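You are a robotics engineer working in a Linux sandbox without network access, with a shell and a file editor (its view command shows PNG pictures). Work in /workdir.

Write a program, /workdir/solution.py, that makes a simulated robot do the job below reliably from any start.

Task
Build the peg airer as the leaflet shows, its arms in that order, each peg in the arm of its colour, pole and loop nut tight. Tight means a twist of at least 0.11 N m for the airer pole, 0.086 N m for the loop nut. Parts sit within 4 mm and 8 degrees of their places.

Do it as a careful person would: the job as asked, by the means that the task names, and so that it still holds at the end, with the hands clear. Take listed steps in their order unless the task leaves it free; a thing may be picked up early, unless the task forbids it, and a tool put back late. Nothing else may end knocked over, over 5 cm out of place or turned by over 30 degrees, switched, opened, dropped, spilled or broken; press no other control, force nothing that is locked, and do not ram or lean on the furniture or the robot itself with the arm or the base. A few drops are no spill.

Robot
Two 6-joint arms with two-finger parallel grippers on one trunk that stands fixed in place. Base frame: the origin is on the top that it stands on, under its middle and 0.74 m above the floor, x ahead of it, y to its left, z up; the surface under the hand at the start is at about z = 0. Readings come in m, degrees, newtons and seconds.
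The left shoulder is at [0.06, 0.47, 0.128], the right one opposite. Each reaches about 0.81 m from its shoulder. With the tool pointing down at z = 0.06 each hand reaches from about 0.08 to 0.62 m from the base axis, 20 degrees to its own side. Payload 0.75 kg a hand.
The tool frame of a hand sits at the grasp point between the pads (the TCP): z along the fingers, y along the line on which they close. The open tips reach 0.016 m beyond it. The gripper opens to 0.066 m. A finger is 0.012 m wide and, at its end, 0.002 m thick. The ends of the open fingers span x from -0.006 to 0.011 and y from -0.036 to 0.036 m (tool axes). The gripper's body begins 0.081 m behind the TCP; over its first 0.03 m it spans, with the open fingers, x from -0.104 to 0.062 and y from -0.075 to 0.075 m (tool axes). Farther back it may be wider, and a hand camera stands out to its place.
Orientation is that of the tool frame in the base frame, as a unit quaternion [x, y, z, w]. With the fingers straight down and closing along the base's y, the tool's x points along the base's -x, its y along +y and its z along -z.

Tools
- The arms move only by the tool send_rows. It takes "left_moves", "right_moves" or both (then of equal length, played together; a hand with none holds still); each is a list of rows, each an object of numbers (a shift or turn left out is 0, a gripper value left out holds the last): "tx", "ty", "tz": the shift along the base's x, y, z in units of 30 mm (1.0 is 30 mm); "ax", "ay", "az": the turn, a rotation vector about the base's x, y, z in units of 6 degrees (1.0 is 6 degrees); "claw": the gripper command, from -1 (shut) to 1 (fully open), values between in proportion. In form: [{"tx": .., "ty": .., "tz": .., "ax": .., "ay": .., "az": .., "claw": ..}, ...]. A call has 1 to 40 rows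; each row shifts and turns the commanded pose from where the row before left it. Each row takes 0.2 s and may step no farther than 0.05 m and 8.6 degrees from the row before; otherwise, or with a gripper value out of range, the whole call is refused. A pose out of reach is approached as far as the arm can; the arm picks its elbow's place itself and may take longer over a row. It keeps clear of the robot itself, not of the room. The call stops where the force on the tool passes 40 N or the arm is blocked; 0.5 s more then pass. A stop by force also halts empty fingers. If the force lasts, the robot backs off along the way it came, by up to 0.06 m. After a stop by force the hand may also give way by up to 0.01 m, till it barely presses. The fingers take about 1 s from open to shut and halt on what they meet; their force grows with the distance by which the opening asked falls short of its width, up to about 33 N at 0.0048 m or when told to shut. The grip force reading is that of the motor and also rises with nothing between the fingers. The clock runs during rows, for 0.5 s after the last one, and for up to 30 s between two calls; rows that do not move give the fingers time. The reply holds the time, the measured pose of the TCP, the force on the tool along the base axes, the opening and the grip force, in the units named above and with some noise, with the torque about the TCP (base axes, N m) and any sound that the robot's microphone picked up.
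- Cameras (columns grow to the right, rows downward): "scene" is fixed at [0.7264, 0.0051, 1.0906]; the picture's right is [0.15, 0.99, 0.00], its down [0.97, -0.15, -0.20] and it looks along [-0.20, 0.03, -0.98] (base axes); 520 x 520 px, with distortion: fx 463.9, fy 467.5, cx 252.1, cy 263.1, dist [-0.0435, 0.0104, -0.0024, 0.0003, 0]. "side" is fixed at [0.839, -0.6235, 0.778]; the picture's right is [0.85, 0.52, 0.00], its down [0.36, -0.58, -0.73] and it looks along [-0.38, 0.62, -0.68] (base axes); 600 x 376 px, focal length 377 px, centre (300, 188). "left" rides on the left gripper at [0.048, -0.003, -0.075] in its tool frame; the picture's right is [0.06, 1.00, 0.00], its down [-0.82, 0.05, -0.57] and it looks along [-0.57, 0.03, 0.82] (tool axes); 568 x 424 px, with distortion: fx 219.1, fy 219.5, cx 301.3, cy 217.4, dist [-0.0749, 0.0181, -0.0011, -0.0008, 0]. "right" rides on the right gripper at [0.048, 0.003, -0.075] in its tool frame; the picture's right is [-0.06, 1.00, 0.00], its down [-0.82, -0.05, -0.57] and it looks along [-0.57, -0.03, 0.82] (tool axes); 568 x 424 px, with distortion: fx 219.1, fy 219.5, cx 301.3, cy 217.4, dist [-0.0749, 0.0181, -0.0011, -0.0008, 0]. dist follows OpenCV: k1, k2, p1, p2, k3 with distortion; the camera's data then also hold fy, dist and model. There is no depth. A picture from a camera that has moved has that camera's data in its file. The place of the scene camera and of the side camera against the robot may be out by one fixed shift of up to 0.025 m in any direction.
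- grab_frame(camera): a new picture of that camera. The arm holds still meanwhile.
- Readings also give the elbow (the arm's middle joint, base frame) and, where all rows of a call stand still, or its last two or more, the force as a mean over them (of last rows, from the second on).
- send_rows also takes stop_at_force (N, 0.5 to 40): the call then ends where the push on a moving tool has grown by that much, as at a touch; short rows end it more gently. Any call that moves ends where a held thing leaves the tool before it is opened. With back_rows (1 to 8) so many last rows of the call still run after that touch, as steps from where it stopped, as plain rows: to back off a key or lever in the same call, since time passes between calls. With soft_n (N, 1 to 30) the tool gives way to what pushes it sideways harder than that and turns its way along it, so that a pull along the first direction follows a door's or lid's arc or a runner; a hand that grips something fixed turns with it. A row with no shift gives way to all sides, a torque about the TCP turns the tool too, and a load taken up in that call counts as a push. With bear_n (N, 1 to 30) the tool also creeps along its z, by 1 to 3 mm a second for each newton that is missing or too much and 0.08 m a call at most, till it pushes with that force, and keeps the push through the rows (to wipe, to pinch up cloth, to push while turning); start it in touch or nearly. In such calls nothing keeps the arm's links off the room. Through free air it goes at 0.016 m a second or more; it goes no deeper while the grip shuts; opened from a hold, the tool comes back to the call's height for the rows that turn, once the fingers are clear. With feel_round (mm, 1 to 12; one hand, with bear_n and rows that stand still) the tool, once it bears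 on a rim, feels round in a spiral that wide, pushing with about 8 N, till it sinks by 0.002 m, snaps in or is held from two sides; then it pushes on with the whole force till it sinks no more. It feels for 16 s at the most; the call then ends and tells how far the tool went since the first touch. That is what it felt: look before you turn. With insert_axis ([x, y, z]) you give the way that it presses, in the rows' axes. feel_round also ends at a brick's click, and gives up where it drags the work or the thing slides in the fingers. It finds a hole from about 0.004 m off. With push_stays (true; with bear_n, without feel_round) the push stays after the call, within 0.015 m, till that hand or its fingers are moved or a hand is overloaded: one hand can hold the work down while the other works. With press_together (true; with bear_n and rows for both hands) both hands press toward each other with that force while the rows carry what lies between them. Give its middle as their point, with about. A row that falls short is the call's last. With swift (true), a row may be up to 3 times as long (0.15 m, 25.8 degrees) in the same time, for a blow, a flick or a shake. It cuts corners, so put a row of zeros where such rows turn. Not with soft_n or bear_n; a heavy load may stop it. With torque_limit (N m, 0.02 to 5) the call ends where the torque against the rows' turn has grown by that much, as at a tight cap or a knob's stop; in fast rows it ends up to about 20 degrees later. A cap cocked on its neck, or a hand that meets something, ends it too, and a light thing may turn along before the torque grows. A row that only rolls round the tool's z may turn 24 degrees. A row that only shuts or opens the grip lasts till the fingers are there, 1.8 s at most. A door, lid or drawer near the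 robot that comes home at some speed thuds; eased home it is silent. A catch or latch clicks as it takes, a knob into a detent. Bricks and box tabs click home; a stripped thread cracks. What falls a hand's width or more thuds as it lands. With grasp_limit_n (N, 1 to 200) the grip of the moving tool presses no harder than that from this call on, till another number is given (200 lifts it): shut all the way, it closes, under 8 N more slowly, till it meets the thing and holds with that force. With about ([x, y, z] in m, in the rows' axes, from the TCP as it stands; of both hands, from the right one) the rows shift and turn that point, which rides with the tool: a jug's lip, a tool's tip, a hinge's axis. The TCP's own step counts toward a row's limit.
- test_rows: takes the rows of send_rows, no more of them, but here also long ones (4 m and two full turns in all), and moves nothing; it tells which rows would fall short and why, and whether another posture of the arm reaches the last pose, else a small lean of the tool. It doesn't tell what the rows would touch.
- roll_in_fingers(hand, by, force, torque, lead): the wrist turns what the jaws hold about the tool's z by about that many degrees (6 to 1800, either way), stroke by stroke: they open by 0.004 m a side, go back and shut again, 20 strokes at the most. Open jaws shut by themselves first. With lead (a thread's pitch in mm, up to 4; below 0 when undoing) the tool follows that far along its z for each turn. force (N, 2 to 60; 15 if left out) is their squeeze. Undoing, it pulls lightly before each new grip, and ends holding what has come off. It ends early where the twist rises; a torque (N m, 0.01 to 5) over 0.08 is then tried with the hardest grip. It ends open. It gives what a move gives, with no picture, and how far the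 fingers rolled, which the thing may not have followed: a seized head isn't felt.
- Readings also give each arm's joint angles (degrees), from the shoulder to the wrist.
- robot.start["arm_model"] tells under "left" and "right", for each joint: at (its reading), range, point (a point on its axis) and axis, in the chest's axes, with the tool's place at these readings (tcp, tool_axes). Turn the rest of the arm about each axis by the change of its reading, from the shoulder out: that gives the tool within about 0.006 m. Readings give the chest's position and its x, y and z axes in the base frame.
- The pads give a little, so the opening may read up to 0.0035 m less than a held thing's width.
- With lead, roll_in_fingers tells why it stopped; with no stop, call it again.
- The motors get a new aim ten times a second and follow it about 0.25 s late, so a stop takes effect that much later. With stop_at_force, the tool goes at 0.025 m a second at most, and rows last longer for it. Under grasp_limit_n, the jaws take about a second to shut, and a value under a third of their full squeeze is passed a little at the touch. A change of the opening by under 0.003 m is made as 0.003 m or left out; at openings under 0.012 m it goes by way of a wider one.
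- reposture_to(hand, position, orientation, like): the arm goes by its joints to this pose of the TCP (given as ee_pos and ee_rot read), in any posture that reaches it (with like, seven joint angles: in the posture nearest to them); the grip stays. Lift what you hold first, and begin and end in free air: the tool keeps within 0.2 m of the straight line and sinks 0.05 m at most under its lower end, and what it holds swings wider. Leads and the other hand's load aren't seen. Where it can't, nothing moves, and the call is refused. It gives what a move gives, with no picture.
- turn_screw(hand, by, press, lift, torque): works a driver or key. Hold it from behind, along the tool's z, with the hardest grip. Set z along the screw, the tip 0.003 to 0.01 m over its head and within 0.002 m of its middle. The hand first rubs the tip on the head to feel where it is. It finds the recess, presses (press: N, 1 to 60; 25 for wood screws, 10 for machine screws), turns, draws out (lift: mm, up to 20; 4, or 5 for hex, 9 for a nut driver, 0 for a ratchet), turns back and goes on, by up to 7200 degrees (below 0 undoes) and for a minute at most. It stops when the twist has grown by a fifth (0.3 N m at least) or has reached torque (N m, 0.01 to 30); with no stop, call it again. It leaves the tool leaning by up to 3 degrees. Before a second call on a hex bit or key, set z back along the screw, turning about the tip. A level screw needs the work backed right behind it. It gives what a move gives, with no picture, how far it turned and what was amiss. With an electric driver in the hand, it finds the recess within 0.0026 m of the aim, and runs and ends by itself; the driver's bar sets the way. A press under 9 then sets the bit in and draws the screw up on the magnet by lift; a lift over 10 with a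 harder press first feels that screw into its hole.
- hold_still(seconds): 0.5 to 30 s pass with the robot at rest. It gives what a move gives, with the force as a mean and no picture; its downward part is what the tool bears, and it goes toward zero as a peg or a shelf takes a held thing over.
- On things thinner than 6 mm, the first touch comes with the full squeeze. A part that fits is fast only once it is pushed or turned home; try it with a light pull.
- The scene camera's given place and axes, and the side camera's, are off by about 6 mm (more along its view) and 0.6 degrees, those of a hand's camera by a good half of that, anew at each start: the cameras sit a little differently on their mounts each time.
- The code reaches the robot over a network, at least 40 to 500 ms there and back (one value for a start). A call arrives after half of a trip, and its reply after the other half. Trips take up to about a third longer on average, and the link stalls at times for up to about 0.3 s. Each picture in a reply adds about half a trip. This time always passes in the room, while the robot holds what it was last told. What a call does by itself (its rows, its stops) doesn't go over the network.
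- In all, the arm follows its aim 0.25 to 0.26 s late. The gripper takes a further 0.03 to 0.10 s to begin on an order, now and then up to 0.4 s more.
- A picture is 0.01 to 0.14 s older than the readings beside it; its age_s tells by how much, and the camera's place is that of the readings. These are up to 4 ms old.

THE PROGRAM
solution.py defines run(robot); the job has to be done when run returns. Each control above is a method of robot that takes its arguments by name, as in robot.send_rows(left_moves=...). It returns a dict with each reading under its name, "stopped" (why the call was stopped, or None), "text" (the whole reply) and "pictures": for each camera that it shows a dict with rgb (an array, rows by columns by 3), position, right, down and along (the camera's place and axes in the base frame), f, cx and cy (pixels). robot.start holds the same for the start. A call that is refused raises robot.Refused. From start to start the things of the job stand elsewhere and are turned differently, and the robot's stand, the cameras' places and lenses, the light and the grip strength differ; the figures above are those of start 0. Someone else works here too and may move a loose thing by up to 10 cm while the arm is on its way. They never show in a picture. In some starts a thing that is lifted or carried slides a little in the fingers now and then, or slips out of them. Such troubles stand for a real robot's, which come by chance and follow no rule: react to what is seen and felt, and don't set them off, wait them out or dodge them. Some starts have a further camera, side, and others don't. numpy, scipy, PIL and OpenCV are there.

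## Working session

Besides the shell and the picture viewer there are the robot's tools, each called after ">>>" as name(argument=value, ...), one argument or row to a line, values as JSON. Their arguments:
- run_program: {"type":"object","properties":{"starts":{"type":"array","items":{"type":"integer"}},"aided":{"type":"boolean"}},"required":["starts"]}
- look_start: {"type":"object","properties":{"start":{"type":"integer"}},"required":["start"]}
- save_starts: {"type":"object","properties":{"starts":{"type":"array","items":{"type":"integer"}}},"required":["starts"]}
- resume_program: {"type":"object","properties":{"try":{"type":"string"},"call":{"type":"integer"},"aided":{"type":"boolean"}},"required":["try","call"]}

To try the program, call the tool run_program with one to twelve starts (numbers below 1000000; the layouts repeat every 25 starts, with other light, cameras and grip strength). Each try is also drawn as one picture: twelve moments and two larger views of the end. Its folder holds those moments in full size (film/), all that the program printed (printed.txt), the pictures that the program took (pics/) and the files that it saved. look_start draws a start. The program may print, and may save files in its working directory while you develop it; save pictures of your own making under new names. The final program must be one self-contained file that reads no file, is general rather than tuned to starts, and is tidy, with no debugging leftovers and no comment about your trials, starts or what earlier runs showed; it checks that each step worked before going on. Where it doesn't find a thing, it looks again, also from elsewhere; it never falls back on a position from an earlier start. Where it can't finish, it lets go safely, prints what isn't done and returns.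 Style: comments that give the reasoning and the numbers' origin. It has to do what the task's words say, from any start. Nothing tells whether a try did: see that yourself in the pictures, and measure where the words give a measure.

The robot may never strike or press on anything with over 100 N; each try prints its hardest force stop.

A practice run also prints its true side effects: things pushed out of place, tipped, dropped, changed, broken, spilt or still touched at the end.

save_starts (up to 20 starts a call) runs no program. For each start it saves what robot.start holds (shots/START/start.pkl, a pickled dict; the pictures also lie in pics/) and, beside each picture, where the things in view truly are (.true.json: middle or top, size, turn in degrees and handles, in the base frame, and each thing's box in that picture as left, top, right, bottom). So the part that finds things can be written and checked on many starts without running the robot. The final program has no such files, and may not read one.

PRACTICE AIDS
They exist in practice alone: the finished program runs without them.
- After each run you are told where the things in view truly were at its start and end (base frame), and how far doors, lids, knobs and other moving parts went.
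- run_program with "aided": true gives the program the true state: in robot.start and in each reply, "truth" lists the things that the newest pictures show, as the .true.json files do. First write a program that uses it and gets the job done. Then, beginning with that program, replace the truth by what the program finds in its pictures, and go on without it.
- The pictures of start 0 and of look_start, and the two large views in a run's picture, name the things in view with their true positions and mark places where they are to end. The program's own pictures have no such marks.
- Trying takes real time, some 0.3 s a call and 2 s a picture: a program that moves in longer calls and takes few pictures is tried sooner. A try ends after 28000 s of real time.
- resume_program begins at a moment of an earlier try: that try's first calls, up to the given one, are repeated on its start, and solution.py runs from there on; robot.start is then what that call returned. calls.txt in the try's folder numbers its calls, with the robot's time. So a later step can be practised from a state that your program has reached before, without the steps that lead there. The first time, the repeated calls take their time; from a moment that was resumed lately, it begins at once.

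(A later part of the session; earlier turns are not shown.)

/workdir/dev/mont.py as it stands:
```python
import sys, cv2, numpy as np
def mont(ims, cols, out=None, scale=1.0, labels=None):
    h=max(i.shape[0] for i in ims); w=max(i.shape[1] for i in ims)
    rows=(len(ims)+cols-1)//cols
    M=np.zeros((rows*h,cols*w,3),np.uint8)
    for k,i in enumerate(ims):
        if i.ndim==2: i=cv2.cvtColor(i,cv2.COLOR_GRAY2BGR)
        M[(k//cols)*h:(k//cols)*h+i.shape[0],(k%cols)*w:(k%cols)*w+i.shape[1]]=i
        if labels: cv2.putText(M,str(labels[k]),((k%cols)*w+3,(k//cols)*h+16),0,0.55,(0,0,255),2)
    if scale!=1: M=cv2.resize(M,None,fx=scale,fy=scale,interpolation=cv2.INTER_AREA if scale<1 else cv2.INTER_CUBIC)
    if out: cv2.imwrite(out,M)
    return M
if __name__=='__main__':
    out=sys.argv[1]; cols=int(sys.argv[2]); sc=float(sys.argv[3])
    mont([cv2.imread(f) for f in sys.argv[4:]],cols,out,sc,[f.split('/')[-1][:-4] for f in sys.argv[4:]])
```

>>> run_program(
  starts=[700,701,702,703,704,705,706,707,708,709,710,711],
)

```text
start 700: the program ran to its end; ended at 2447 s after 1083 calls; force stops 0; side effects: none; picture: runs/057_start700/film.png
truly, at the start (base frame, m): airer foot middle [0.453, -0.029, 0.016], turned 98.0 degrees; airer hub middle [0.498, 0.26, 0.023], turned 90.0 degrees; red airer arm middle [0.566, -0.303, 0.022], turned 106.0 degrees; red swivel peg middle [0.361, 0.416, 0.038], turned 125.0 degrees; yellow airer arm middle [0.436, -0.341, 0.022], turned 106.0 degrees; yellow swivel peg middle [0.47, 0.176, 0.038], turned -161.0 degrees; green airer arm middle [0.522, -0.316, 0.022], turned 106.0 degrees; green swivel peg middle [0.352, 0.276, 0.038], turned -100.0 degrees; blue airer arm middle [0.393, -0.353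, 0.022], turned 106.0 degrees; blue swivel peg middle [0.374, 0.186, 0.038], turned 95.0 degrees; pink airer arm middle [0.479, -0.328, 0.022], turned 106.0 degrees; pink swivel peg middle [0.651, 0.227, 0.038], turned 109.0 degrees; clamp disc middle [0.58, 0.26, 0.01], turned 90.0 degrees; airer pole middle [0.495, 0.39, 0.08], turned 90.0 degrees; loop nut middle [0.58, 0.38, 0.029], turned 90.0 degrees; airer leaflet middle [0.175, 0.01, 0.133], turned 84.0 degrees
truly, at the end (base frame, m): airer foot middle [0.391, 0.064, 0.016], turned 101.0 degrees; airer hub middle [0.391, 0.064, 0.129], turned 138.0 degrees; red airer arm middle [0.474, 0.028, 0.132], turned -24.0 degrees; red swivel peg middle [0.529, 0.004, 0.122], turned 27.0 degrees; yellow airer arm middle [0.452, 0.131, 0.132], turned 48.0 degrees; yellow swivel peg middle [0.492, 0.175, 0.122], turned -84.0 degrees; green airer arm middle [0.347, 0.142, 0.132], turned 120.0 degrees; green swivel peg middle [0.317, 0.194, 0.122], turned -173.0 degrees; blue airer arm middle [0.303, 0.046, 0.132], turned -169.0 degrees; blue swivel peg middle [0.243, 0.034, 0.122], turned -87.0 degrees; pink airer arm middle [0.381, -0.026, 0.132], turned -97.0 degrees; pink swivel peg middle [0.374, -0.085, 0.122], turned 96.0 degrees; clamp disc middle [0.392, 0.063, 0.154], turned -89.0 degrees; airer pole middle [0.391, 0.064, 0.096], turned 79.0 degrees; loop nut middle [0.391, 0.064, 0.185], turned -36.0 degrees; airer arm tray middle [0.492, -0.328, 0.012], turned 106.0 degrees
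The white pole is screwed down with 0.29 N m.
The white nut is screwed down with 0.27 N m.

start 701: the program ran to its end; ended at 2069 s after 1104 calls; force stops 0; side effects: none; picture: runs/057_start701/film.png
truly, at the start (base frame, m): airer foot middle [0.456, 0.003, 0.016], turned 65.0 degrees; airer hub middle [0.54, 0.257, 0.023], turned 95.0 degrees; red airer arm middle [0.567, -0.337, 0.022], turned 89.0 degrees; red swivel peg middle [0.322, 0.393, 0.038], turned -179.0 degrees; yellow airer arm middle [0.432, -0.335, 0.022], turned 89.0 degrees; yellow swivel peg middle [0.521, 0.186, 0.038], turned 119.0 degrees; green airer arm middle [0.522, -0.336, 0.022], turned 89.0 degrees; green swivel peg middle [0.584, 0.141, 0.038], turned -178.0 degrees; blue airer arm middle [0.387, -0.334, 0.022], turned 89.0 degrees; blue swivel peg middle [0.461, 0.142, 0.038], turned 73.0 degrees; pink airer arm middle [0.477, -0.335, 0.022], turned 89.0 degrees; pink swivel peg middle [0.408, 0.443, 0.038], turned -105.0 degrees; clamp disc middle [0.622, 0.265, 0.01], turned 95.0 degrees; airer pole middle [0.525, 0.386, 0.08], turned 95.0 degrees; loop nut middle [0.611, 0.384, 0.029], turned 95.0 degrees; airer leaflet middle [0.222, 0.049, 0.133], turned 95.0 degrees
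truly, at the end (base frame, m): airer foot middle [0.437, 0.093, 0.016], turned 61.0 degrees; airer hub middle [0.437, 0.093, 0.129], turned -85.0 degrees; red airer arm middle [0.514, 0.046, 0.132], turned -31.0 degrees; red swivel peg middle [0.566, 0.016, 0.122], turned -153.0 degrees; yellow airer arm middle [0.505, 0.151, 0.132], turned 40.0 degrees; yellow swivel peg middle [0.551, 0.19, 0.122], turned 98.0 degrees; green airer arm middle [0.402, 0.175, 0.132], turned 113.0 degrees; green swivel peg middle [0.379, 0.231, 0.122], turned 81.0 degrees; blue airer arm middle [0.347, 0.085, 0.132], turned -175.0 degrees; blue swivel peg middle [0.286, 0.08, 0.123], turned 169.0 degrees; pink airer arm middle [0.416, 0.005, 0.132], turned -104.0 degrees; pink swivel peg middle [0.402, -0.054, 0.122], turned -78.0 degrees; clamp disc middle [0.437, 0.092, 0.154], turned 18.0 degrees; airer pole middle [0.437, 0.093, 0.096], turned 140.0 degrees; loop nut middle [0.437, 0.093, 0.185], turned 105.0 degrees; airer arm tray middle [0.489, -0.339, 0.012], turned 89.0 degrees
The white pole is screwed down with 0.29 N m.
The white nut is screwed down with 0.35 N m.

start 702: the program ran to its end; ended at 1814 s after 1012 calls; force stops 0; side effects: none; picture: runs/057_start702/film.png
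truly, at the start (base frame, m): airer foot middle [0.467, 0.001, 0.016], turned 108.0 degrees; airer hub middle [0.498, 0.26, 0.023], turned 90.0 degrees; red airer arm middle [0.577, -0.371, 0.022], turned 77.0 degrees; red swivel peg middle [0.374, 0.303, 0.016], turned -103.0 degrees; yellow airer arm middle [0.445, -0.34, 0.022], turned 77.0 degrees; yellow swivel peg middle [0.41, 0.166, 0.038], turned 164.0 degrees; green airer arm middle [0.533, -0.361, 0.022], turned 77.0 degrees; green swivel peg middle [0.46, 0.188, 0.038], turned 4.0 degrees; blue airer arm middle [0.402, -0.33, 0.022], turned 77.0 degrees; blue swivel peg middle [0.614, 0.152, 0.038], turned -71.0 degrees; pink airer arm middle [0.489, -0.35, 0.022], turned 77.0 degrees; pink swivel peg middle [0.367, 0.398, 0.038], turned -115.0 degrees; clamp disc middle [0.58, 0.26, 0.01], turned 90.0 degrees; airer pole middle [0.495, 0.39, 0.08], turned 90.0 degrees; loop nut middle [0.58, 0.38, 0.029], turned 90.0 degrees; airer leaflet middle [0.175, 0.037, 0.133], turned 86.0 degrees
truly, at the end (base frame, m): airer foot middle [0.388, 0.053, 0.016], turned 108.0 degrees; airer hub middle [0.388, 0.054, 0.129], turned -73.0 degrees; red airer arm middle [0.473, 0.024, 0.132], turned -19.0 degrees; red swivel peg middle [0.53, 0.004, 0.122], turned 41.0 degrees; yellow airer arm middle [0.443, 0.125, 0.132], turned 52.0 degrees; yellow swivel peg middle [0.48, 0.172, 0.122], turned -133.0 degrees; green airer arm middle [0.339, 0.129, 0.132], turned 123.0 degrees; green swivel peg middle [0.307, 0.179, 0.122], turned -153.0 degrees; blue airer arm middle [0.302, 0.028, 0.132], turned -164.0 degrees; blue swivel peg middle [0.243, 0.012, 0.123], turned -127.0 degrees; pink airer arm middle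 [0.385, -0.036, 0.132], turned -92.0 degrees; pink swivel peg middle [0.383, -0.096, 0.122], turned 168.0 degrees; clamp disc middle [0.388, 0.054, 0.154], turned 74.0 degrees; airer pole middle [0.388, 0.053, 0.096], turned 125.0 degrees; loop nut middle [0.388, 0.053, 0.185], turned -168.0 degrees; airer arm tray middle [0.5, -0.357, 0.012], turned 77.0 degrees
The white pole is screwed down with 0.28 N m.
The white nut is screwed down with 0.30 N m.

start 703: the program ran to its end; ended at 3384 s after 1423 calls; force stops 0; side effects: airer peg0 on the floor; picture: runs/057_start703/film.png
truly, at the start (base frame, m): airer foot middle [0.455, -0.002, 0.016], turned 80.0 degrees; airer hub middle [0.519, 0.255, 0.023], turned 89.0 degrees; red airer arm middle [0.585, -0.368, 0.022], turned 76.0 degrees; red swivel peg middle [0.659, 0.366, 0.017], turned -40.0 degrees; yellow airer arm middle [0.454, -0.336, 0.022], turned 76.0 degrees; yellow swivel peg middle [0.485, 0.191, 0.038], turned 2.0 degrees; green airer arm middle [0.541, -0.357, 0.022], turned 76.0 degrees; green swivel peg middle [0.323, 0.408, 0.038], turned 21.0 degrees; blue airer arm middle [0.41, -0.326, 0.022], turned 76.0 degrees; blue swivel peg middle [0.673, 0.201, 0.038], turned -80.0 degrees; pink airer arm middle [0.498, -0.347, 0.022], turned 76.0 degrees; pink swivel peg middle [0.443, 0.146, 0.038], turned -97.0 degrees; clamp disc middle [0.601, 0.254, 0.01], turned 89.0 degrees; airer pole middle [0.519, 0.385, 0.08], turned 89.0 degrees; loop nut middle [0.603, 0.373, 0.029], turned 89.0 degrees; airer leaflet middle [0.19, 0.048, 0.133], turned 89.0 degrees
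truly, at the end (base frame, m): airer foot middle [0.407, 0.063, 0.016], turned 85.0 degrees; airer hub middle [0.407, 0.063, 0.129], turned -75.0 degrees; red airer arm middle [0.491, 0.029, 0.132], turned -22.0 degrees; red swivel peg middle [0.978, 0.3, -0.73], turned 74.0 degrees; yellow airer arm middle [0.465, 0.131, 0.132], turned 50.0 degrees; yellow swivel peg middle [0.504, 0.178, 0.133], turned -166.0 degrees; green airer arm middle [0.36, 0.139, 0.132], turned 122.0 degrees; green swivel peg middle [0.328, 0.19, 0.128], turned -14.0 degrees; blue airer arm middle [0.32, 0.041, 0.132], turned -166.0 degrees; blue swivel peg middle [0.261, 0.027, 0.128], turned -175.0 degrees; pink airer arm middle [0.401, -0.027, 0.132], turned -94.0 degrees; pink swivel peg middle [0.398, -0.087, 0.133], turned 5.0 degrees; clamp disc middle [0.407, 0.063, 0.154], turned 161.0 degrees; airer pole middle [0.407, 0.063, 0.096], turned 138.0 degrees; loop nut middle [0.407, 0.063, 0.185], turned 28.0 degrees; airer arm tray middle [0.508, -0.353, 0.012], turned 76.0 degrees
The white pole is screwed down with 0.28 N m.
The white nut is screwed down with 0.32 N m.
Stopped, because the red peg is nowhere to be seen.
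Not done: the red peg is not fitted.
Not done: the yellow peg is not fast.
Not done: the green peg is not fast.
Not done: the blue peg is not fast.
Not done: the pink peg is not fast.

start 704: the program ran to its end; ended at 1786 s after 1000 calls; force stops 0; side effects: none; picture: runs/057_start704/film.png
truly, at the start (base frame, m): airer foot middle [0.444, -0.008, 0.016], turned 110.0 degrees; airer hub middle [0.498, 0.26, 0.023], turned 90.0 degrees; red airer arm middle [0.606, -0.344, 0.022], turned 102.0 degrees; red swivel peg middle [0.477, 0.163, 0.038], turned 125.0 degrees; yellow airer arm middle [0.474, -0.373, 0.022], turned 102.0 degrees; yellow swivel peg middle [0.67, 0.169, 0.038], turned -108.0 degrees; green airer arm middle [0.562, -0.354, 0.022], turned 102.0 degrees; green swivel peg middle [0.354, 0.374, 0.038], turned -65.0 degrees; blue airer arm middle [0.43, -0.383, 0.022], turned 102.0 degrees; blue swivel peg middle [0.665, 0.097, 0.038], turned -144.0 degrees; pink airer arm middle [0.518, -0.363, 0.022], turned 102.0 degrees; pink swivel peg middle [0.36, 0.277, 0.038], turned 159.0 degrees; clamp disc middle [0.58, 0.26, 0.01], turned 90.0 degrees; airer pole middle [0.495, 0.39, 0.08], turned 90.0 degrees; loop nut middle [0.58, 0.38, 0.029], turned 90.0 degrees; airer leaflet middle [0.183, 0.018, 0.133], turned 90.0 degrees
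truly, at the end (base frame, m): airer foot middle [0.396, 0.06, 0.016], turned 109.0 degrees; airer hub middle [0.396, 0.06, 0.129], turned 142.0 degrees; red airer arm middle [0.48, 0.029, 0.132], turned -20.0 degrees; red swivel peg middle [0.537, 0.008, 0.122], turned -98.0 degrees; yellow airer arm middle [0.451, 0.131, 0.132], turned 52.0 degrees; yellow swivel peg middle [0.488, 0.179, 0.122], turned -128.0 degrees; green airer arm middle [0.347, 0.135, 0.132], turned 123.0 degrees; green swivel peg middle [0.314, 0.185, 0.122], turned -100.0 degrees; blue airer arm middle [0.309, 0.036, 0.132], turned -165.0 degrees; blue swivel peg middle [0.251, 0.02, 0.123], turned 146.0 degrees; pink airer arm middle [0.393, -0.029, 0.132], turned -92.0 degrees; pink swivel peg middle [0.391, -0.09, 0.122], turned 150.0 degrees; clamp disc middle [0.396, 0.06, 0.154], turned -154.0 degrees; airer pole middle [0.396, 0.06, 0.096], turned 88.0 degrees; loop nut middle [0.396, 0.06, 0.185], turned 36.0 degrees; airer parts tray middle [0.507, 0.318, 0.037], turned 90.0 degrees
The white pole is screwed down with 0.32 N m.
The white nut is screwed down with 0.27 N m.

start 705: the program ran to its end; ended at 1775 s after 977 calls; force stops 0; side effects: none; picture: runs/057_start705/film.png
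truly, at the start (base frame, m): airer foot middle [0.459, 0.034, 0.016], turned 72.0 degrees; airer hub middle [0.525, 0.248, 0.023], turned 86.0 degrees; red airer arm middle [0.547, -0.373, 0.022], turned 82.0 degrees; red swivel peg middle [0.342, 0.16, 0.038], turned 0.0 degrees; yellow airer arm middle [0.413, -0.354, 0.022], turned 82.0 degrees; yellow swivel peg middle [0.347, 0.241, 0.038], turned 43.0 degrees; green airer arm middle [0.502, -0.367, 0.022], turned 82.0 degrees; green swivel peg middle [0.536, 0.436, 0.038], turned -81.0 degrees; blue airer arm middle [0.368, -0.348, 0.022], turned 82.0 degrees; blue swivel peg middle [0.482, 0.184, 0.038], turned -3.0 degrees; pink airer arm middle [0.457, -0.36, 0.022], turned 82.0 degrees; pink swivel peg middle [0.434, 0.474, 0.038], turned -73.0 degrees; clamp disc middle [0.607, 0.243, 0.01], turned 86.0 degrees; airer pole middle [0.531, 0.378, 0.08], turned 86.0 degrees; loop nut middle [0.615, 0.362, 0.029], turned 86.0 degrees; airer leaflet middle [0.19, 0.011, 0.133], turned 90.0 degrees
truly, at the end (base frame, m): airer foot middle [0.4, 0.071, 0.016], turned 70.0 degrees; airer hub middle [0.4, 0.072, 0.129], turned 1.0 degrees; red airer arm middle [0.487, 0.045, 0.132], turned -17.0 degrees; red swivel peg middle [0.544, 0.027, 0.122], turned 120.0 degrees; yellow airer arm middle [0.453, 0.144, 0.132], turned 54.0 degrees; yellow swivel peg middle [0.488, 0.193, 0.122], turned 158.0 degrees; green airer arm middle [0.347, 0.143, 0.132], turned 127.0 degrees; green swivel peg middle [0.311, 0.191, 0.122], turned -110.0 degrees; blue airer arm middle [0.315, 0.043, 0.132], turned -161.0 degrees; blue swivel peg middle [0.258, 0.023, 0.122], turned -72.0 degrees; pink airer arm middle [0.402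, -0.019, 0.132], turned -89.0 degrees; pink swivel peg middle [0.402, -0.079, 0.122], turned -11.0 degrees; clamp disc middle [0.4, 0.072, 0.154], turned 80.0 degrees; airer pole middle [0.4, 0.071, 0.096], turned -165.0 degrees; loop nut middle [0.4, 0.071, 0.185], turned 35.0 degrees; airer arm tray middle [0.469, -0.366, 0.012], turned 82.0 degrees
The white pole is screwed down with 0.28 N m.
The white nut is screwed down with 0.27 N m.

start 706: the program ran to its end; ended at 2137 s after 1126 calls; force stops 0; side effects: none; picture: runs/057_start706/film.png
truly, at the start (base frame, m): airer foot middle [0.439, -0.037, 0.016], turned 84.0 degrees; airer hub middle [0.498, 0.21, 0.023], turned 90.0 degrees; red airer arm middle [0.556, -0.423, 0.022], turned 74.0 degrees; red swivel peg middle [0.566, 0.112, 0.038], turned 78.0 degrees; yellow airer arm middle [0.426, -0.386, 0.022], turned 74.0 degrees; yellow swivel peg middle [0.415, 0.143, 0.038], turned 30.0 degrees; green airer arm middle [0.512, -0.411, 0.022], turned 74.0 degrees; green swivel peg middle [0.666, 0.347, 0.038], turned -111.0 degrees; blue airer arm middle [0.383, -0.374, 0.022], turned 74.0 degrees; blue swivel peg middle [0.349, 0.125, 0.038], turned 66.0 degrees; pink airer arm middle [0.469, -0.399, 0.022], turned 74.0 degrees; pink swivel peg middle [0.665, 0.294, 0.038], turned 43.0 degrees; clamp disc middle [0.58, 0.21, 0.01], turned 90.0 degrees; airer pole middle [0.495, 0.34, 0.08], turned 90.0 degrees; loop nut middle [0.58, 0.33, 0.029], turned 90.0 degrees; airer leaflet middle [0.187, -0.066, 0.133], turned 92.0 degrees
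truly, at the end (base frame, m): airer foot middle [0.407, 0.062, 0.016], turned 102.0 degrees; airer hub middle [0.407, 0.062, 0.129], turned -63.0 degrees; red airer arm middle [0.496, 0.048, 0.132], turned -9.0 degrees; red swivel peg middle [0.555, 0.039, 0.122], turned 153.0 degrees; yellow airer arm middle [0.448, 0.142, 0.132], turned 63.0 degrees; yellow swivel peg middle [0.476, 0.195, 0.122], turned -5.0 degrees; green airer arm middle [0.343, 0.125, 0.132], turned 136.0 degrees; green swivel peg middle [0.3, 0.167, 0.122], turned -110.0 degrees; blue airer arm middle [0.326, 0.021, 0.132], turned -153.0 degrees; blue swivel peg middle [0.273, -0.006, 0.122], turned 81.0 degrees; pink airer arm middle [0.422, -0.027, 0.132], turned -80.0 degrees; pink swivel peg middle [0.432, -0.086, 0.122], turned 68.0 degrees; clamp disc middle [0.407, 0.063, 0.154], turned -162.0 degrees; airer pole middle [0.407, 0.062, 0.096], turned 152.0 degrees; loop nut middle [0.407, 0.062, 0.185], turned 55.0 degrees; airer arm tray middle [0.48, -0.405, 0.012], turned 74.0 degrees
The white pole is screwed down with 0.34 N m.
The white nut is screwed down with 0.27 N m.

start 707: the program ran to its end; ended at 1592 s after 940 calls; force stops 0; side effects: none; picture: runs/057_start707/film.png
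truly, at the start (base frame, m): airer foot middle [0.493, -0.019, 0.016], turned 97.0 degrees; airer hub middle [0.507, 0.251, 0.023], turned 92.0 degrees; red airer arm middle [0.581, -0.33, 0.022], turned 75.0 degrees; red swivel peg middle [0.43, 0.501, 0.038], turned -171.0 degrees; yellow airer arm middle [0.45, -0.295, 0.022], turned 75.0 degrees; yellow swivel peg middle [0.376, 0.287, 0.038], turned 93.0 degrees; green airer arm middle [0.537, -0.318, 0.022], turned 75.0 degrees; green swivel peg middle [0.415, 0.308, 0.048], turned -74.0 degrees; blue airer arm middle [0.406, -0.284, 0.022], turned 75.0 degrees; blue swivel peg middle [0.377, 0.48, 0.038], turned -25.0 degrees; pink airer arm middle [0.493, -0.307, 0.022], turned 75.0 degrees; pink swivel peg middle [0.499, 0.468, 0.038], turned 110.0 degrees; clamp disc middle [0.589, 0.254, 0.01], turned 92.0 degrees; airer pole middle [0.499, 0.381, 0.08], turned 92.0 degrees; loop nut middle [0.584, 0.374, 0.029], turned 92.0 degrees; airer parts tray middle [0.517, 0.311, 0.037], turned 92.0 degrees
truly, at the end (base frame, m): airer foot middle [0.38, 0.052, 0.016], turned 102.0 degrees; airer hub middle [0.38, 0.052, 0.129], turned -76.0 degrees; red airer arm middle [0.464, 0.018, 0.132], turned -22.0 degrees; red swivel peg middle [0.519, -0.004, 0.122], turned -97.0 degrees; yellow airer arm middle [0.439, 0.121, 0.132], turned 49.0 degrees; yellow swivel peg middle [0.478, 0.166, 0.122], turned -130.0 degrees; green airer arm middle [0.334, 0.129, 0.132], turned 121.0 degrees; green swivel peg middle [0.303, 0.181, 0.122], turned -146.0 degrees; blue airer arm middle [0.293, 0.031, 0.132], turned -167.0 degrees; blue swivel peg middle [0.234, 0.018, 0.122], turned -154.0 degrees; pink airer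 arm middle [0.373, -0.038, 0.132], turned -95.0 degrees; pink swivel peg middle [0.368, -0.098, 0.122], turned -45.0 degrees; clamp disc middle [0.381, 0.052, 0.154], turned -102.0 degrees; airer pole middle [0.38, 0.052, 0.096], turned 125.0 degrees; loop nut middle [0.38, 0.052, 0.185], turned -174.0 degrees; airer parts tray middle [0.515, 0.313, 0.037], turned 93.0 degrees
The white pole is screwed down with 0.29 N m.
The white nut is screwed down with 0.33 N m.

start 708: the program ran to its end; ended at 1772 s after 948 calls; force stops 0; side effects: none; picture: runs/057_start708/film.png
truly, at the start (base frame, m): airer foot middle [0.483, 0.073, 0.016], turned 101.0 degrees; airer hub middle [0.525, 0.312, 0.023], turned 96.0 degrees; red airer arm middle [0.578, -0.297, 0.022], turned 83.0 degrees; red swivel peg middle [0.316, 0.436, 0.038], turned -58.0 degrees; yellow airer arm middle [0.444, -0.28, 0.022], turned 83.0 degrees; yellow swivel peg middle [0.388, 0.277, 0.038], turned 142.0 degrees; green airer arm middle [0.533, -0.292, 0.022], turned 83.0 degrees; green swivel peg middle [0.336, 0.366, 0.038], turned 108.0 degrees; blue airer arm middle [0.399, -0.274, 0.022], turned 83.0 degrees; blue swivel peg middle [0.625, 0.383, 0.013], turned -77.0 degrees; pink airer arm middle [0.489, -0.286, 0.022], turned 83.0 degrees; pink swivel peg middle [0.516, 0.245, 0.038], turned 14.0 degrees; clamp disc middle [0.607, 0.32, 0.01], turned 96.0 degrees; airer pole middle [0.51, 0.441, 0.08], turned 96.0 degrees; loop nut middle [0.596, 0.44, 0.029], turned 96.0 degrees; airer leaflet middle [0.216, 0.083, 0.133], turned 95.0 degrees
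truly, at the end (base frame, m): airer foot middle [0.431, 0.096, 0.016], turned 105.0 degrees; airer hub middle [0.431, 0.096, 0.129], turned -151.0 degrees; red airer arm middle [0.513, 0.058, 0.132], turned -25.0 degrees; red swivel peg middle [0.567, 0.033, 0.122], turned -25.0 degrees; yellow airer arm middle [0.493, 0.162, 0.132], turned 46.0 degrees; yellow swivel peg middle [0.534, 0.205, 0.122], turned -102.0 degrees; green airer arm middle [0.388, 0.175, 0.132], turned 119.0 degrees; green swivel peg middle [0.359, 0.228, 0.122], turned 130.0 degrees; blue airer arm middle [0.343, 0.08, 0.132], turned -170.0 degrees; blue swivel peg middle [0.283, 0.069, 0.122], turned -12.0 degrees; pink airer arm middle [0.42, 0.007, 0.132], turned -97.0 degrees; pink swivel peg middle [0.413, -0.052, 0.122], turned 50.0 degrees; clamp disc middle [0.431, 0.096, 0.154], turned -180.0 degrees; airer pole middle [0.431, 0.096, 0.096], turned 133.0 degrees; loop nut middle [0.431, 0.096, 0.185], turned 27.0 degrees; airer parts tray middle [0.531, 0.373, 0.037], turned 96.0 degrees
The white pole is screwed down with 0.27 N m.
The white nut is screwed down with 0.31 N m.

start 709: the program ran to its end; ended at 2211 s after 1366 calls; force stops 0; side effects: none; picture: runs/057_start709/film.png
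truly, at the start (base frame, m): airer foot middle [0.445, 0.025, 0.016], turned 120.0 degrees; airer hub middle [0.52, 0.258, 0.023], turned 95.0 degrees; red airer arm middle [0.59, -0.293, 0.022], turned 89.0 degrees; red swivel peg middle [0.487, 0.179, 0.038], turned 48.0 degrees; yellow airer arm middle [0.455, -0.29, 0.022], turned 89.0 degrees; yellow swivel peg middle [0.356, 0.245, 0.038], turned 168.0 degrees; green airer arm middle [0.545, -0.292, 0.022], turned 89.0 degrees; green swivel peg middle [0.451, 0.126, 0.01], turned -45.0 degrees; blue airer arm middle [0.41, -0.289, 0.022], turned 89.0 degrees; blue swivel peg middle [0.657, 0.139, 0.038], turned -165.0 degrees; pink airer arm middle [0.5, -0.291, 0.022], turned 89.0 degrees; pink swivel peg middle [0.349, 0.305, 0.038], turned -88.0 degrees; clamp disc middle [0.602, 0.265, 0.01], turned 95.0 degrees; airer pole middle [0.506, 0.387, 0.08], turned 95.0 degrees; loop nut middle [0.591, 0.385, 0.029], turned 95.0 degrees; airer leaflet middle [0.194, -0.039, 0.133], turned 88.0 degrees
truly, at the end (base frame, m): airer foot middle [0.397, 0.08, 0.016], turned 96.0 degrees; airer hub middle [0.397, 0.08, 0.129], turned 113.0 degrees; red airer arm middle [0.454, 0.011, 0.132], turned -51.0 degrees; red swivel peg middle [0.492, -0.036, 0.122], turned -98.0 degrees; yellow airer arm middle [0.481, 0.113, 0.132], turned 21.0 degrees; yellow swivel peg middle [0.537, 0.134, 0.122], turned -158.0 degrees; green airer arm middle [0.391, 0.169, 0.132], turned 93.0 degrees; green swivel peg middle [0.4, 0.228, 0.017], turned 96.0 degrees; blue airer arm middle [0.309, 0.099, 0.132], turned 168.0 degrees; blue swivel peg middle [0.25, 0.112, 0.123], turned 135.0 degrees; pink airer arm middle [0.349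, 0.004, 0.132], turned -123.0 degrees; pink swivel peg middle [0.316, -0.046, 0.122], turned -80.0 degrees; clamp disc middle [0.397, 0.08, 0.154], turned -105.0 degrees; airer pole middle [0.397, 0.08, 0.096], turned 122.0 degrees; loop nut middle [0.397, 0.08, 0.185], turned 131.0 degrees; airer parts tray middle [0.526, 0.319, 0.037], turned 96.0 degrees
The white pole is screwed down with 0.32 N m.
The white nut is screwed down with 0.45 N m.
Stopped, because the fingers missed the green peg.
Not done: the green peg is not fast.
Not done: the blue peg is not fast.

start 710: the program ran to its end; ended at 1615 s after 898 calls; force stops 0; side effects: none; picture: runs/057_start710/film.png
truly, at the start (base frame, m): airer foot middle [0.48, 0.041, 0.016], turned 60.0 degrees; airer hub middle [0.52, 0.255, 0.023], turned 93.0 degrees; red airer arm middle [0.585, -0.32, 0.022], turned 80.0 degrees; red swivel peg middle [0.435, 0.443, 0.038], turned 151.0 degrees; yellow airer arm middle [0.453, -0.296, 0.022], turned 80.0 degrees; yellow swivel peg middle [0.65, 0.109, 0.038], turned -103.0 degrees; green airer arm middle [0.541, -0.312, 0.022], turned 80.0 degrees; green swivel peg middle [0.31, 0.427, 0.038], turned 104.0 degrees; blue airer arm middle [0.408, -0.288, 0.022], turned 80.0 degrees; blue swivel peg middle [0.349, 0.311, 0.038], turned -12.0 degrees; pink airer arm middle [0.497, -0.304, 0.022], turned 80.0 degrees; pink swivel peg middle [0.595, 0.2, 0.017], turned -140.0 degrees; clamp disc middle [0.602, 0.26, 0.01], turned 93.0 degrees; airer pole middle [0.509, 0.385, 0.08], turned 93.0 degrees; loop nut middle [0.595, 0.38, 0.029], turned 93.0 degrees; airer leaflet middle [0.176, 0.007, 0.133], turned 90.0 degrees
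truly, at the end (base frame, m): airer foot middle [0.393, 0.055, 0.016], turned 56.0 degrees; airer hub middle [0.393, 0.055, 0.129], turned 131.0 degrees; red airer arm middle [0.471, 0.01, 0.132], turned -30.0 degrees; red swivel peg middle [0.523, -0.02, 0.123], turned -168.0 degrees; yellow airer arm middle [0.461, 0.115, 0.132], turned 42.0 degrees; yellow swivel peg middle [0.506, 0.155, 0.122], turned -126.0 degrees; green airer arm middle [0.358, 0.138, 0.132], turned 113.0 degrees; green swivel peg middle [0.335, 0.194, 0.122], turned 25.0 degrees; blue airer arm middle [0.303, 0.047, 0.132], turned -174.0 degrees; blue swivel peg middle [0.244, 0.041, 0.122], turned -114.0 degrees; pink airer arm middle [0.374, -0.032, 0.132], turned -102.0 degrees; pink swivel peg middle [0.361, -0.092, 0.123], turned 56.0 degrees; clamp disc middle [0.393, 0.055, 0.154], turned 134.0 degrees; airer pole middle [0.393, 0.055, 0.096], turned 61.0 degrees; loop nut middle [0.393, 0.055, 0.185], turned 17.0 degrees; airer parts tray middle [0.529, 0.315, 0.037], turned 93.0 degrees
The white pole is screwed down with 0.27 N m.
The white nut is screwed down with 0.31 N m.

start 711: the program ran to its end; ended at 1543 s after 971 calls; force stops 0; side effects: none; picture: runs/057_start711/film.png
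truly, at the start (base frame, m): airer foot middle [0.467, -0.014, 0.016], turned 80.0 degrees; airer hub middle [0.498, 0.26, 0.023], turned 90.0 degrees; red airer arm middle [0.557, -0.378, 0.022], turned 73.0 degrees; red swivel peg middle [0.376, 0.143, 0.038], turned 118.0 degrees; yellow airer arm middle [0.428, -0.34, 0.022], turned 73.0 degrees; yellow swivel peg middle [0.599, 0.156, 0.038], turned -158.0 degrees; green airer arm middle [0.514, -0.365, 0.022], turned 73.0 degrees; green swivel peg middle [0.683, 0.206, 0.038], turned 10.0 degrees; blue airer arm middle [0.385, -0.327, 0.022], turned 73.0 degrees; blue swivel peg middle [0.603, 0.47, 0.038], turned -52.0 degrees; pink airer arm middle [0.471, -0.353, 0.022], turned 73.0 degrees; pink swivel peg middle [0.667, 0.247, 0.009], turned -112.0 degrees; clamp disc middle [0.58, 0.26, 0.01], turned 90.0 degrees; airer pole middle [0.495, 0.39, 0.08], turned 90.0 degrees; loop nut middle [0.58, 0.38, 0.029], turned 90.0 degrees; airer leaflet middle [0.176, -0.026, 0.133], turned 95.0 degrees
truly, at the end (base frame, m): airer foot middle [0.383, 0.054, 0.016], turned 85.0 degrees; airer hub middle [0.383, 0.053, 0.129], turned 139.0 degrees; red airer arm middle [0.466, 0.018, 0.132], turned -23.0 degrees; red swivel peg middle [0.521, -0.006, 0.122], turned -134.0 degrees; yellow airer arm middle [0.443, 0.12, 0.132], turned 48.0 degrees; yellow swivel peg middle [0.484, 0.165, 0.122], turned -157.0 degrees; green airer arm middle [0.339, 0.132, 0.132], turned 119.0 degrees; green swivel peg middle [0.31, 0.184, 0.122], turned -28.0 degrees; blue airer arm middle [0.295, 0.035, 0.132], turned -168.0 degrees; blue swivel peg middle [0.235, 0.023, 0.123], turned 173.0 degrees; pink airer arm middle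 [0.375, -0.036, 0.132], turned -96.0 degrees; pink swivel peg middle [0.369, -0.096, 0.122], turned 178.0 degrees; clamp disc middle [0.383, 0.053, 0.154], turned 105.0 degrees; airer pole middle [0.383, 0.054, 0.096], turned -17.0 degrees; loop nut middle [0.383, 0.054, 0.185], turned -36.0 degrees; airer arm tray middle [0.481, -0.359, 0.012], turned 73.0 degrees
The white pole is screwed down with 0.30 N m.
The white nut is screwed down with 0.42 N m.
```

```bash
cd /workdir && ls runs/057_start703 runs/057_start709 && cat runs/057_start703/printed.txt | tail -30 && cat runs/057_start709/printed.txt | tail -30 && ls runs/057_start703/pics | wc -l && ls runs/057_start709/pics | wc -l && wc -l src/*.py && cat dev/fp.py
```

```text
runs/057_start703:
calls.txt
film
film.png
pics
printed.txt
solution.py

runs/057_start709:
calls.txt
film
film.png
pics
printed.txt
solution.py
The white pole is screwed down with 0.28 N m.
The white nut is screwed down with 0.32 N m.
Stopped, because the red peg is nowhere to be seen.
Not done: the red peg is not fitted.
Not done: the yellow peg is not fast.
Not done: the green peg is not fast.
Not done: the blue peg is not fast.
Not done: the pink peg is not fast.
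The white pole is screwed down with 0.32 N m.
The white nut is screwed down with 0.45 N m.
Stopped, because the fingers missed the green peg.
Not done: the green peg is not fast.
Not done: the blue peg is not fast.
666
328
   445 src/a_core.py
   120 src/b_view.py
    89 src/c_calib.py
   262 src/d_shapes.py
   154 src/e_find.py
   421 src/f_plan.py
   940 src/g_job.py
  2431 total
import sys,glob; sys.path.insert(0,'/workdir/dev')
from mont import *
run,sc,cols,*ks=sys.argv[1:]
F={int(f.split('/')[-1].split('_')[0]):f for f in glob.glob(f'/workdir/runs/{run}/pics/*.png')}
mont([cv2.resize(cv2.imread(F[int(k)]),None,fx=float(sc),fy=float(sc),interpolation=cv2.INTER_CUBIC if float(sc)>1 else cv2.INTER_AREA) for k in ks],int(cols),'/workdir/v/a.png',1,ks)
```

View /workdir/runs/057_start703/film.png

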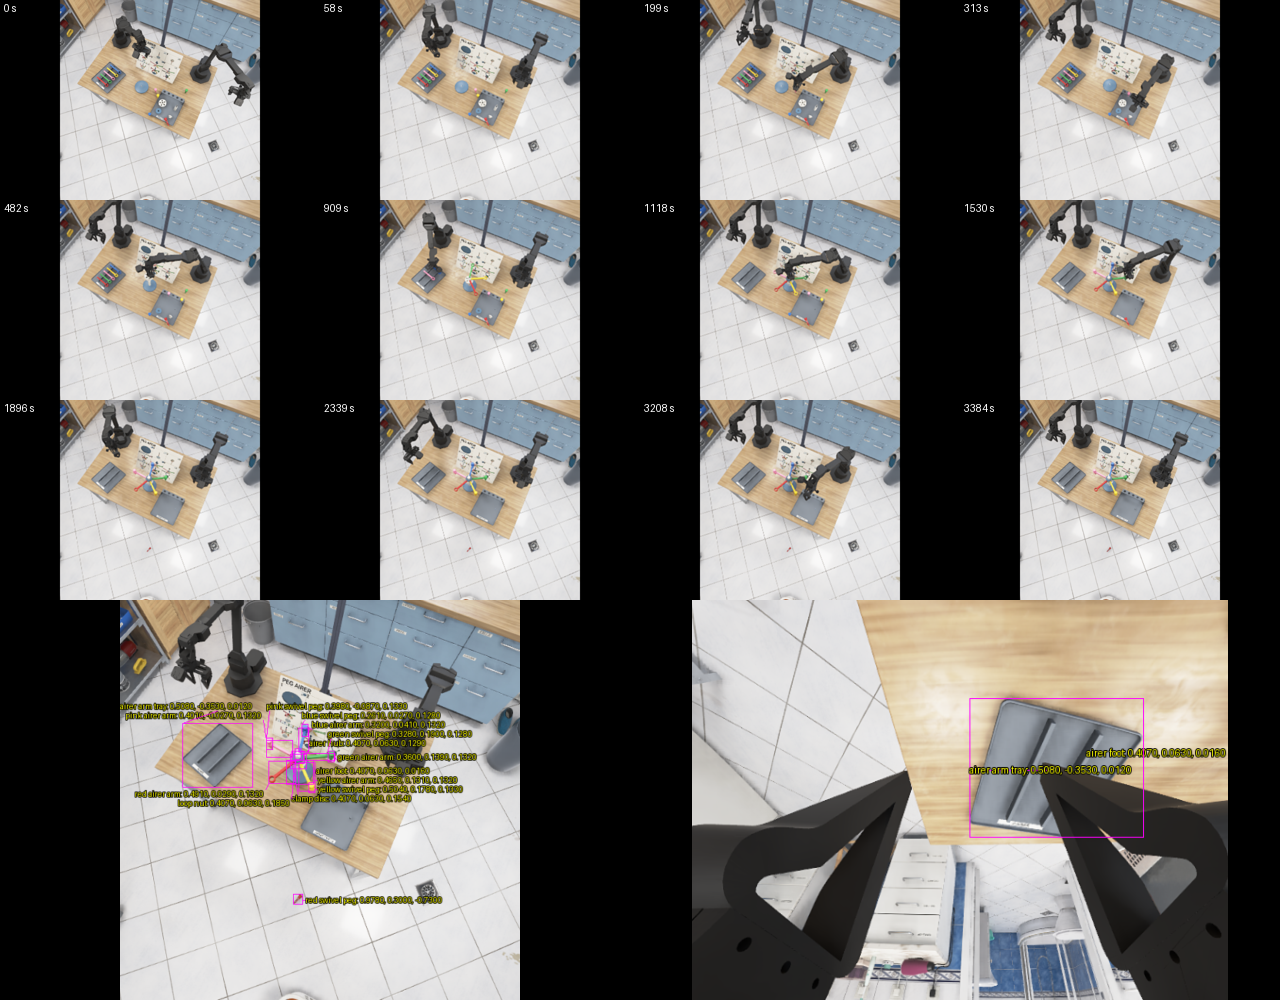

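View /workdir/runs/057_start709/film.png

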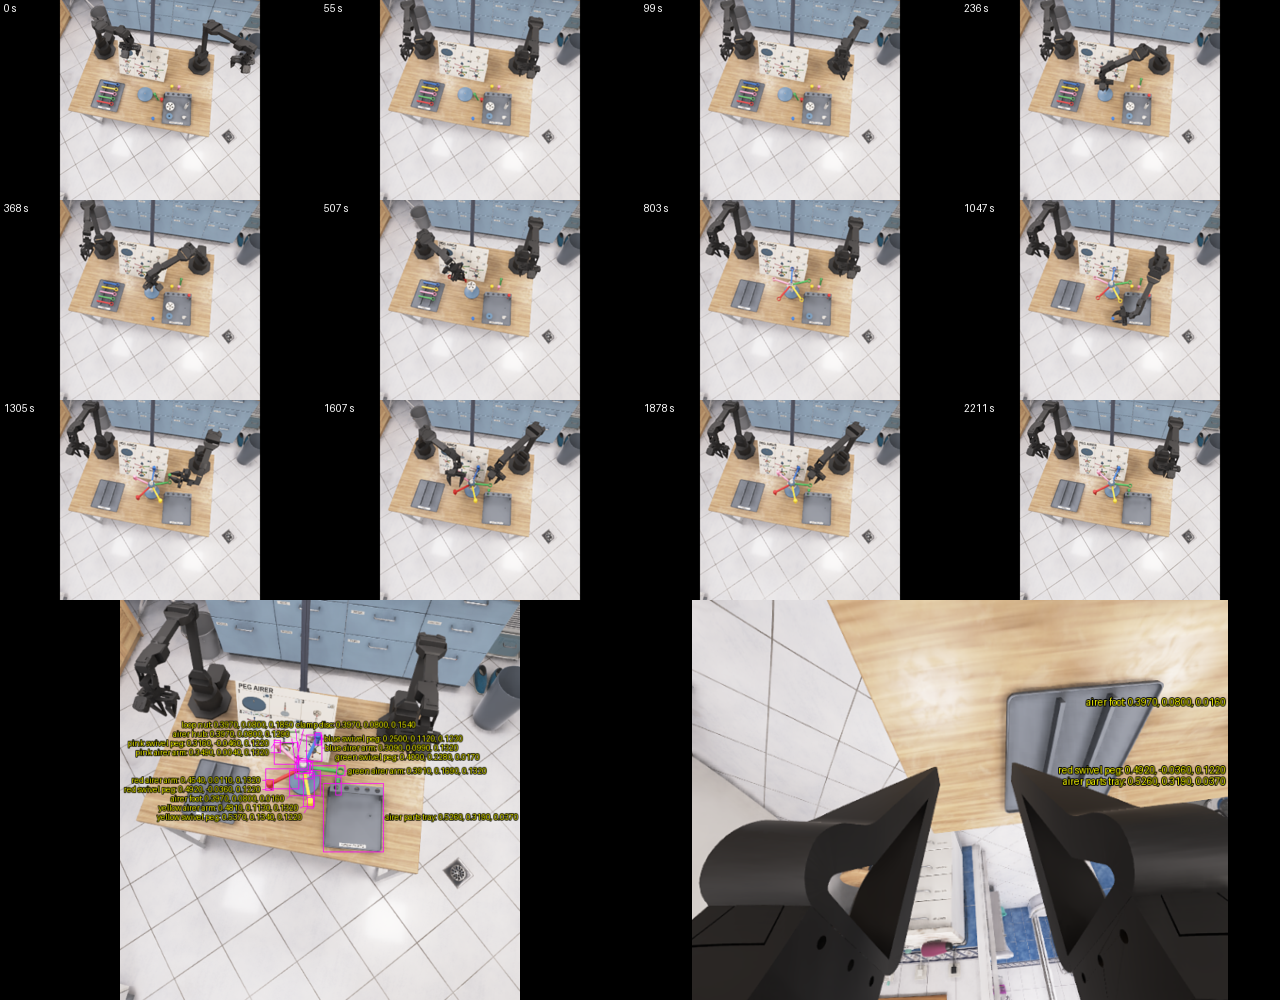

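```bash
cd /workdir && for s in 700 701 702 703 704 705 706 707 708 709 710 711; do d=runs/057_start$s; echo $s $(stat -c %y $d/solution.py | cut -c12-19) $(stat -c %y $d/pics/000_scene.png | cut -c12-19) $(stat -c %y $d/film.png | cut -c12-19); done; nproc; head -3 runs/057_start703/calls.txt; awk '{print}' runs/057_start703/calls.txt | sed -n '760,900p' | cut -c1-150
```

```text
700 19:31:17 00:00:00 00:00:00
701 19:31:39 00:00:00 00:00:00
702 19:32:02 00:00:00 00:00:00
703 19:31:17 00:00:00 00:00:00
704 19:31:15 00:00:00 00:00:00
705 19:32:13 00:00:00 00:00:00
706 19:32:13 00:00:00 00:00:00
707 19:31:40 00:00:00 00:00:00
708 19:31:17 00:00:00 00:00:00
709 19:31:41 00:00:00 00:00:00
710 19:31:38 00:00:00 00:00:00
711 19:32:12 00:00:00 00:00:00
2
1 0.9 s reposture_to
2 6.5 s send_rows
3 7.5 s reposture_to
760 1292.8 s send_rows
761 1294.2 s send_rows
762 1295.4 s send_rows
763 1296.4 s send_rows
764 1297.6 s send_rows
765 1298.6 s send_rows
766 1299.6 s send_rows
767 1300.7 s send_rows
768 1301.9 s send_rows
769 1302.9 s send_rows
770 1304.1 s send_rows
771 1305.3 s send_rows
772 1306.3 s send_rows
773 1307.7 s send_rows
774 1310.4 s send_rows
775 1311.8 s send_rows
776 1313.0 s send_rows
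777 1314.0 s send_rows
778 1315.3 s send_rows
779 1316.5 s send_rows
780 1319.0 s send_rows
781 1320.2 s send_rows
782 1320.5 s grab_frame
783 1327.0 s send_rows
784 1327.3 s grab_frame
785 1328.7 s send_rows
786 1331.3 s send_rows
787 1332.6 s send_rows
788 1334.0 s send_rows
789 1335.3 s send_rows
790 1337.9 s send_rows
791 1343.7 s send_rows
792 1344.0 s grab_frame
793 1347.2 s send_rows
794 1349.2 s send_rows
795 1349.5 s grab_frame
796 1351.8 s send_rows
797 1352.9 s send_rows
798 1353.9 s send_rows
799 1354.9 s send_rows
800 1355.9 s send_rows
801 1356.9 s send_rows
802 1357.9 s send_rows
803 1358.9 s send_rows
804 1359.9 s send_rows
805 1360.9 s send_rows
806 1361.2 s grab_frame
807 1364.8 s send_rows
808 1366.1 s send_rows
809 1368.7 s send_rows
810 1370.1 s send_rows
811 1370.4 s grab_frame
812 1379.5 s send_rows
813 1379.8 s grab_frame
814 1381.4 s send_rows
815 1384.0 s send_rows
816 1385.2 s send_rows
817 1386.3 s send_rows
818 1387.5 s send_rows
819 1388.7 s send_rows
820 1389.9 s send_rows
821 1391.1 s send_rows
822 1393.7 s send_rows
823 1398.0 s send_rows
824 1398.3 s grab_frame
825 1400.5 s send_rows
826 1402.5 s send_rows
827 1402.8 s grab_frame
828 1404.6 s send_rows
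829 1405.7 s send_rows
830 1406.7 s send_rows
831 1407.7 s send_rows
832 1408.7 s send_rows
833 1409.8 s send_rows
834 1410.8 s send_rows
835 1411.8 s send_rows
836 1412.1 s grab_frame
837 1415.5 s send_rows
838 1416.7 s send_rows
839 1419.3 s send_rows
840 1421.6 s send_rows
841 1421.9 s grab_frame
842 1430.9 s send_rows
843 1431.3 s grab_frame
844 1432.9 s send_rows
845 1435.5 s send_rows
846 1436.6 s send_rows
847 1437.9 s send_rows
848 1439.1 s send_rows
849 1440.2 s send_rows
850 1442.8 s send_rows
851 1448.8 s send_rows
852 1449.1 s grab_frame
853 1451.3 s send_rows
854 1453.3 s send_rows
855 1453.6 s grab_frame
856 1455.8 s send_rows
857 1457.0 s send_rows
858 1458.2 s send_rows
859 1459.4 s send_rows
860 1460.6 s send_rows
861 1461.9 s send_rows
862 1462.8 s send_rows
863 1463.9 s send_rows
864 1464.9 s send_rows
865 1465.9 s send_rows
866 1466.9 s send_rows
867 1467.9 s send_rows
868 1468.9 s send_rows
869 1470.0 s send_rows
870 1470.2 s grab_frame
871 1473.5 s send_rows
872 1474.7 s send_rows
873 1477.3 s send_rows
874 1479.5 s send_rows
875 1479.8 s grab_frame
876 1488.9 s send_rows
877 1489.3 s grab_frame
878 1490.7 s send_rows
879 1493.2 s send_rows
880 1494.4 s send_rows
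881 1495.6 s send_rows
882 1496.8 s send_rows
883 1498.3 s send_rows
884 1499.5 s send_rows
885 1502.1 s send_rows
886 1506.0 s send_rows
887 1506.3 s grab_frame
888 1509.5 s send_rows
889 1511.5 s send_rows
890 1511.8 s grab_frame
891 1514.4 s send_rows
892 1515.6 s send_rows
893 1516.8 s send_rows
894 1518.0 s send_rows
895 1519.0 s send_rows
896 1520.0 s send_rows
897 1521.0 s send_rows
898 1522.0 s send_rows
899 1523.0 s send_rows
900 1524.0 s send_rows
```

```bash
cd /workdir && grep -n "def " src/g_job.py src/f_plan.py | cut -c1-150 && sed -n '/# .*[Pp]egs/,$p' src/g_job.py | head -0; 
```

```text
src/g_job.py:24:def mirrored(arm, postures):
src/g_job.py:29:def upright(T):
src/g_job.py:33:def tight(torques):
src/g_job.py:45:    def __init__(self, robot):
src/g_job.py:69:    def move(self, arm, q, alone=True):
src/g_job.py:80:    def look(self, arm):
src/g_job.py:86:    def survey(self):
src/g_job.py:125:    def search(self, body):
src/g_job.py:149:    def review(self, views, found):
src/g_job.py:161:    def hang(self, body):
src/g_job.py:167:    def refit(self, bodies, views, spread, pivot=None, moves=(), enough=0.33):
src/g_job.py:189:    def place(self, body, base):
src/g_job.py:193:    def stand_airer(self, T):
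src/g_job.py:198:    def in_sight(self, bodies, views):
src/g_job.py:201:    def see_airer(self, views):
src/g_job.py:220:    def see_bar(self, bar, views):
src/g_job.py:229:    def see_rack(self, views):
src/g_job.py:241:    def see_base(self, base, views, place):
src/g_job.py:251:    def see_peg(self, peg, views):
src/g_job.py:263:    def still_there(self, body, views, spread, enough):
src/g_job.py:270:    def inspect(self, views):
src/g_job.py:284:    def find_airer(self):
src/g_job.py:291:    def hover(self, arm, T, body, alone=True):
src/g_job.py:304:    def take(self, arm, body, way):
src/g_job.py:330:    def close_on(self, arm, body, way):
src/g_job.py:343:    def hand_over(self, giver, mounts):
src/g_job.py:358:    def withdraw(self, arm):
src/g_job.py:368:    def let_go(self, arm):
src/g_job.py:375:    def see_load(self, arm, steady=False):
src/g_job.py:399:    def carry(self, arm, goal, rise):
src/g_job.py:410:    def put_down(self, arm, pose):
src/g_job.py:422:    def set_back(self, arm):
src/g_job.py:432:    def unload(self, arm):
src/g_job.py:443:    def shift(self, body):
src/g_job.py:461:    def fetch(self, arm, body, goal):
src/g_job.py:494:    def line_up(self, arm, base, offset):
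src/g_job.py:523:    def insert(self, arm, base, offset):
src/g_job.py:544:    def hang_up(self, arm, hole):
src/g_job.py:554:    def persist(self, step, *arguments):
src/g_job.py:576:    def back_off(self, arm):
src/g_job.py:587:    def mount(self, arm, body, base):
src/g_job.py:612:    def drag_foot(self):
src/g_job.py:637:    def clear_spot(self):
src/g_job.py:649:    def screw(self, body, stroke, whole):
src/g_job.py:699:    def turn_hub(self, bar, by):
src/g_job.py:726:    def fit_pole(self):
src/g_job.py:732:    def handy_pocket(self):
src/g_job.py:740:    def fit_hub(self, direction):
src/g_job.py:746:    def fit_bar(self, direction):
src/g_job.py:748:        def ahead(bar):
src/g_job.py:764:    def fit_nut(self):
src/g_job.py:769:    def reach_head(self, arm, peg, T, retreat, alone=True):
src/g_job.py:779:    def press_pair(self, peg):
src/g_job.py:826:    def check_peg(self, peg, views):
src/g_job.py:835:    def fit_peg(self):
src/g_job.py:847:    def pegs_to_do(self):
src/g_job.py:850:    def check_all(self):
src/g_job.py:875:    def straighten(self):
src/g_job.py:893:    def build(self):
src/g_job.py:917:    def finish(self):
src/g_job.py:934:def run(robot):
src/f_plan.py:5:def skin(low, high):
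src/f_plan.py:72:def grasp(grip, turn, lean):
src/f_plan.py:82:    def tool(self, body):
src/f_plan.py:85:    def retreat(self, body):
src/f_plan.py:89:def cheapest(ways, then):
src/f_plan.py:94:def approach(arm, T, retreat, lenient=False):
src/f_plan.py:108:def spheres(arm, path, width):
src/f_plan.py:125:    def __init__(self, arm, path, spare=0.02):
src/f_plan.py:130:    def distance(self, P):
src/f_plan.py:138:    def __init__(self):
src/f_plan.py:145:    def gaps(self, P, radius, skip=None):
src/f_plan.py:157:    def arm_gaps(self, arm, path, width):
src/f_plan.py:160:    def body_gaps(self, body, poses):
src/f_plan.py:163:    def route(self, arm, goal):
src/f_plan.py:184:    def costs(self, arm, tools, retreats, width, lenient=False):
src/f_plan.py:206:    def imagining(self, absent=(), present=()):
src/f_plan.py:215:    def grasps(self, arm, grip, pose, spare, slanted=False, lenient=False):
src/f_plan.py:228:    def lifts(self, body, retreat):
src/f_plan.py:233:    def picks(self, arm, body, grip, lenient=False):
src/f_plan.py:245:    def puts(self, arm, body, grip, pose, rise):
src/f_plan.py:253:    def holes(self):
src/f_plan.py:257:    def free_holes(self, peg):
src/f_plan.py:262:    def free_places(self, body, arms, rest):
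src/f_plan.py:264:        def distance(P):
src/f_plan.py:291:    def mounts(self, arm, body, goal, rise):
src/f_plan.py:293:        def poor_view(leans):
src/f_plan.py:301:    def wanted(self, arm, body, goal, rise):
src/f_plan.py:305:    def plan(self, arms, body, goal, rise, lenient=False):
src/f_plan.py:314:    def retake(self, arm, body, mounts):
src/f_plan.py:319:    def detour(self, arms, body, mounts, rise, lenient=False):
src/f_plan.py:353:    def meeting(self, giver, mounts):
src/f_plan.py:376:    def drag(self, arms, foot, gap):
src/f_plan.py:393:    def presses(self, arms, pegs, homes):
src/f_plan.py:409:    def work_spot(self, arms, leaflet, trays):
```

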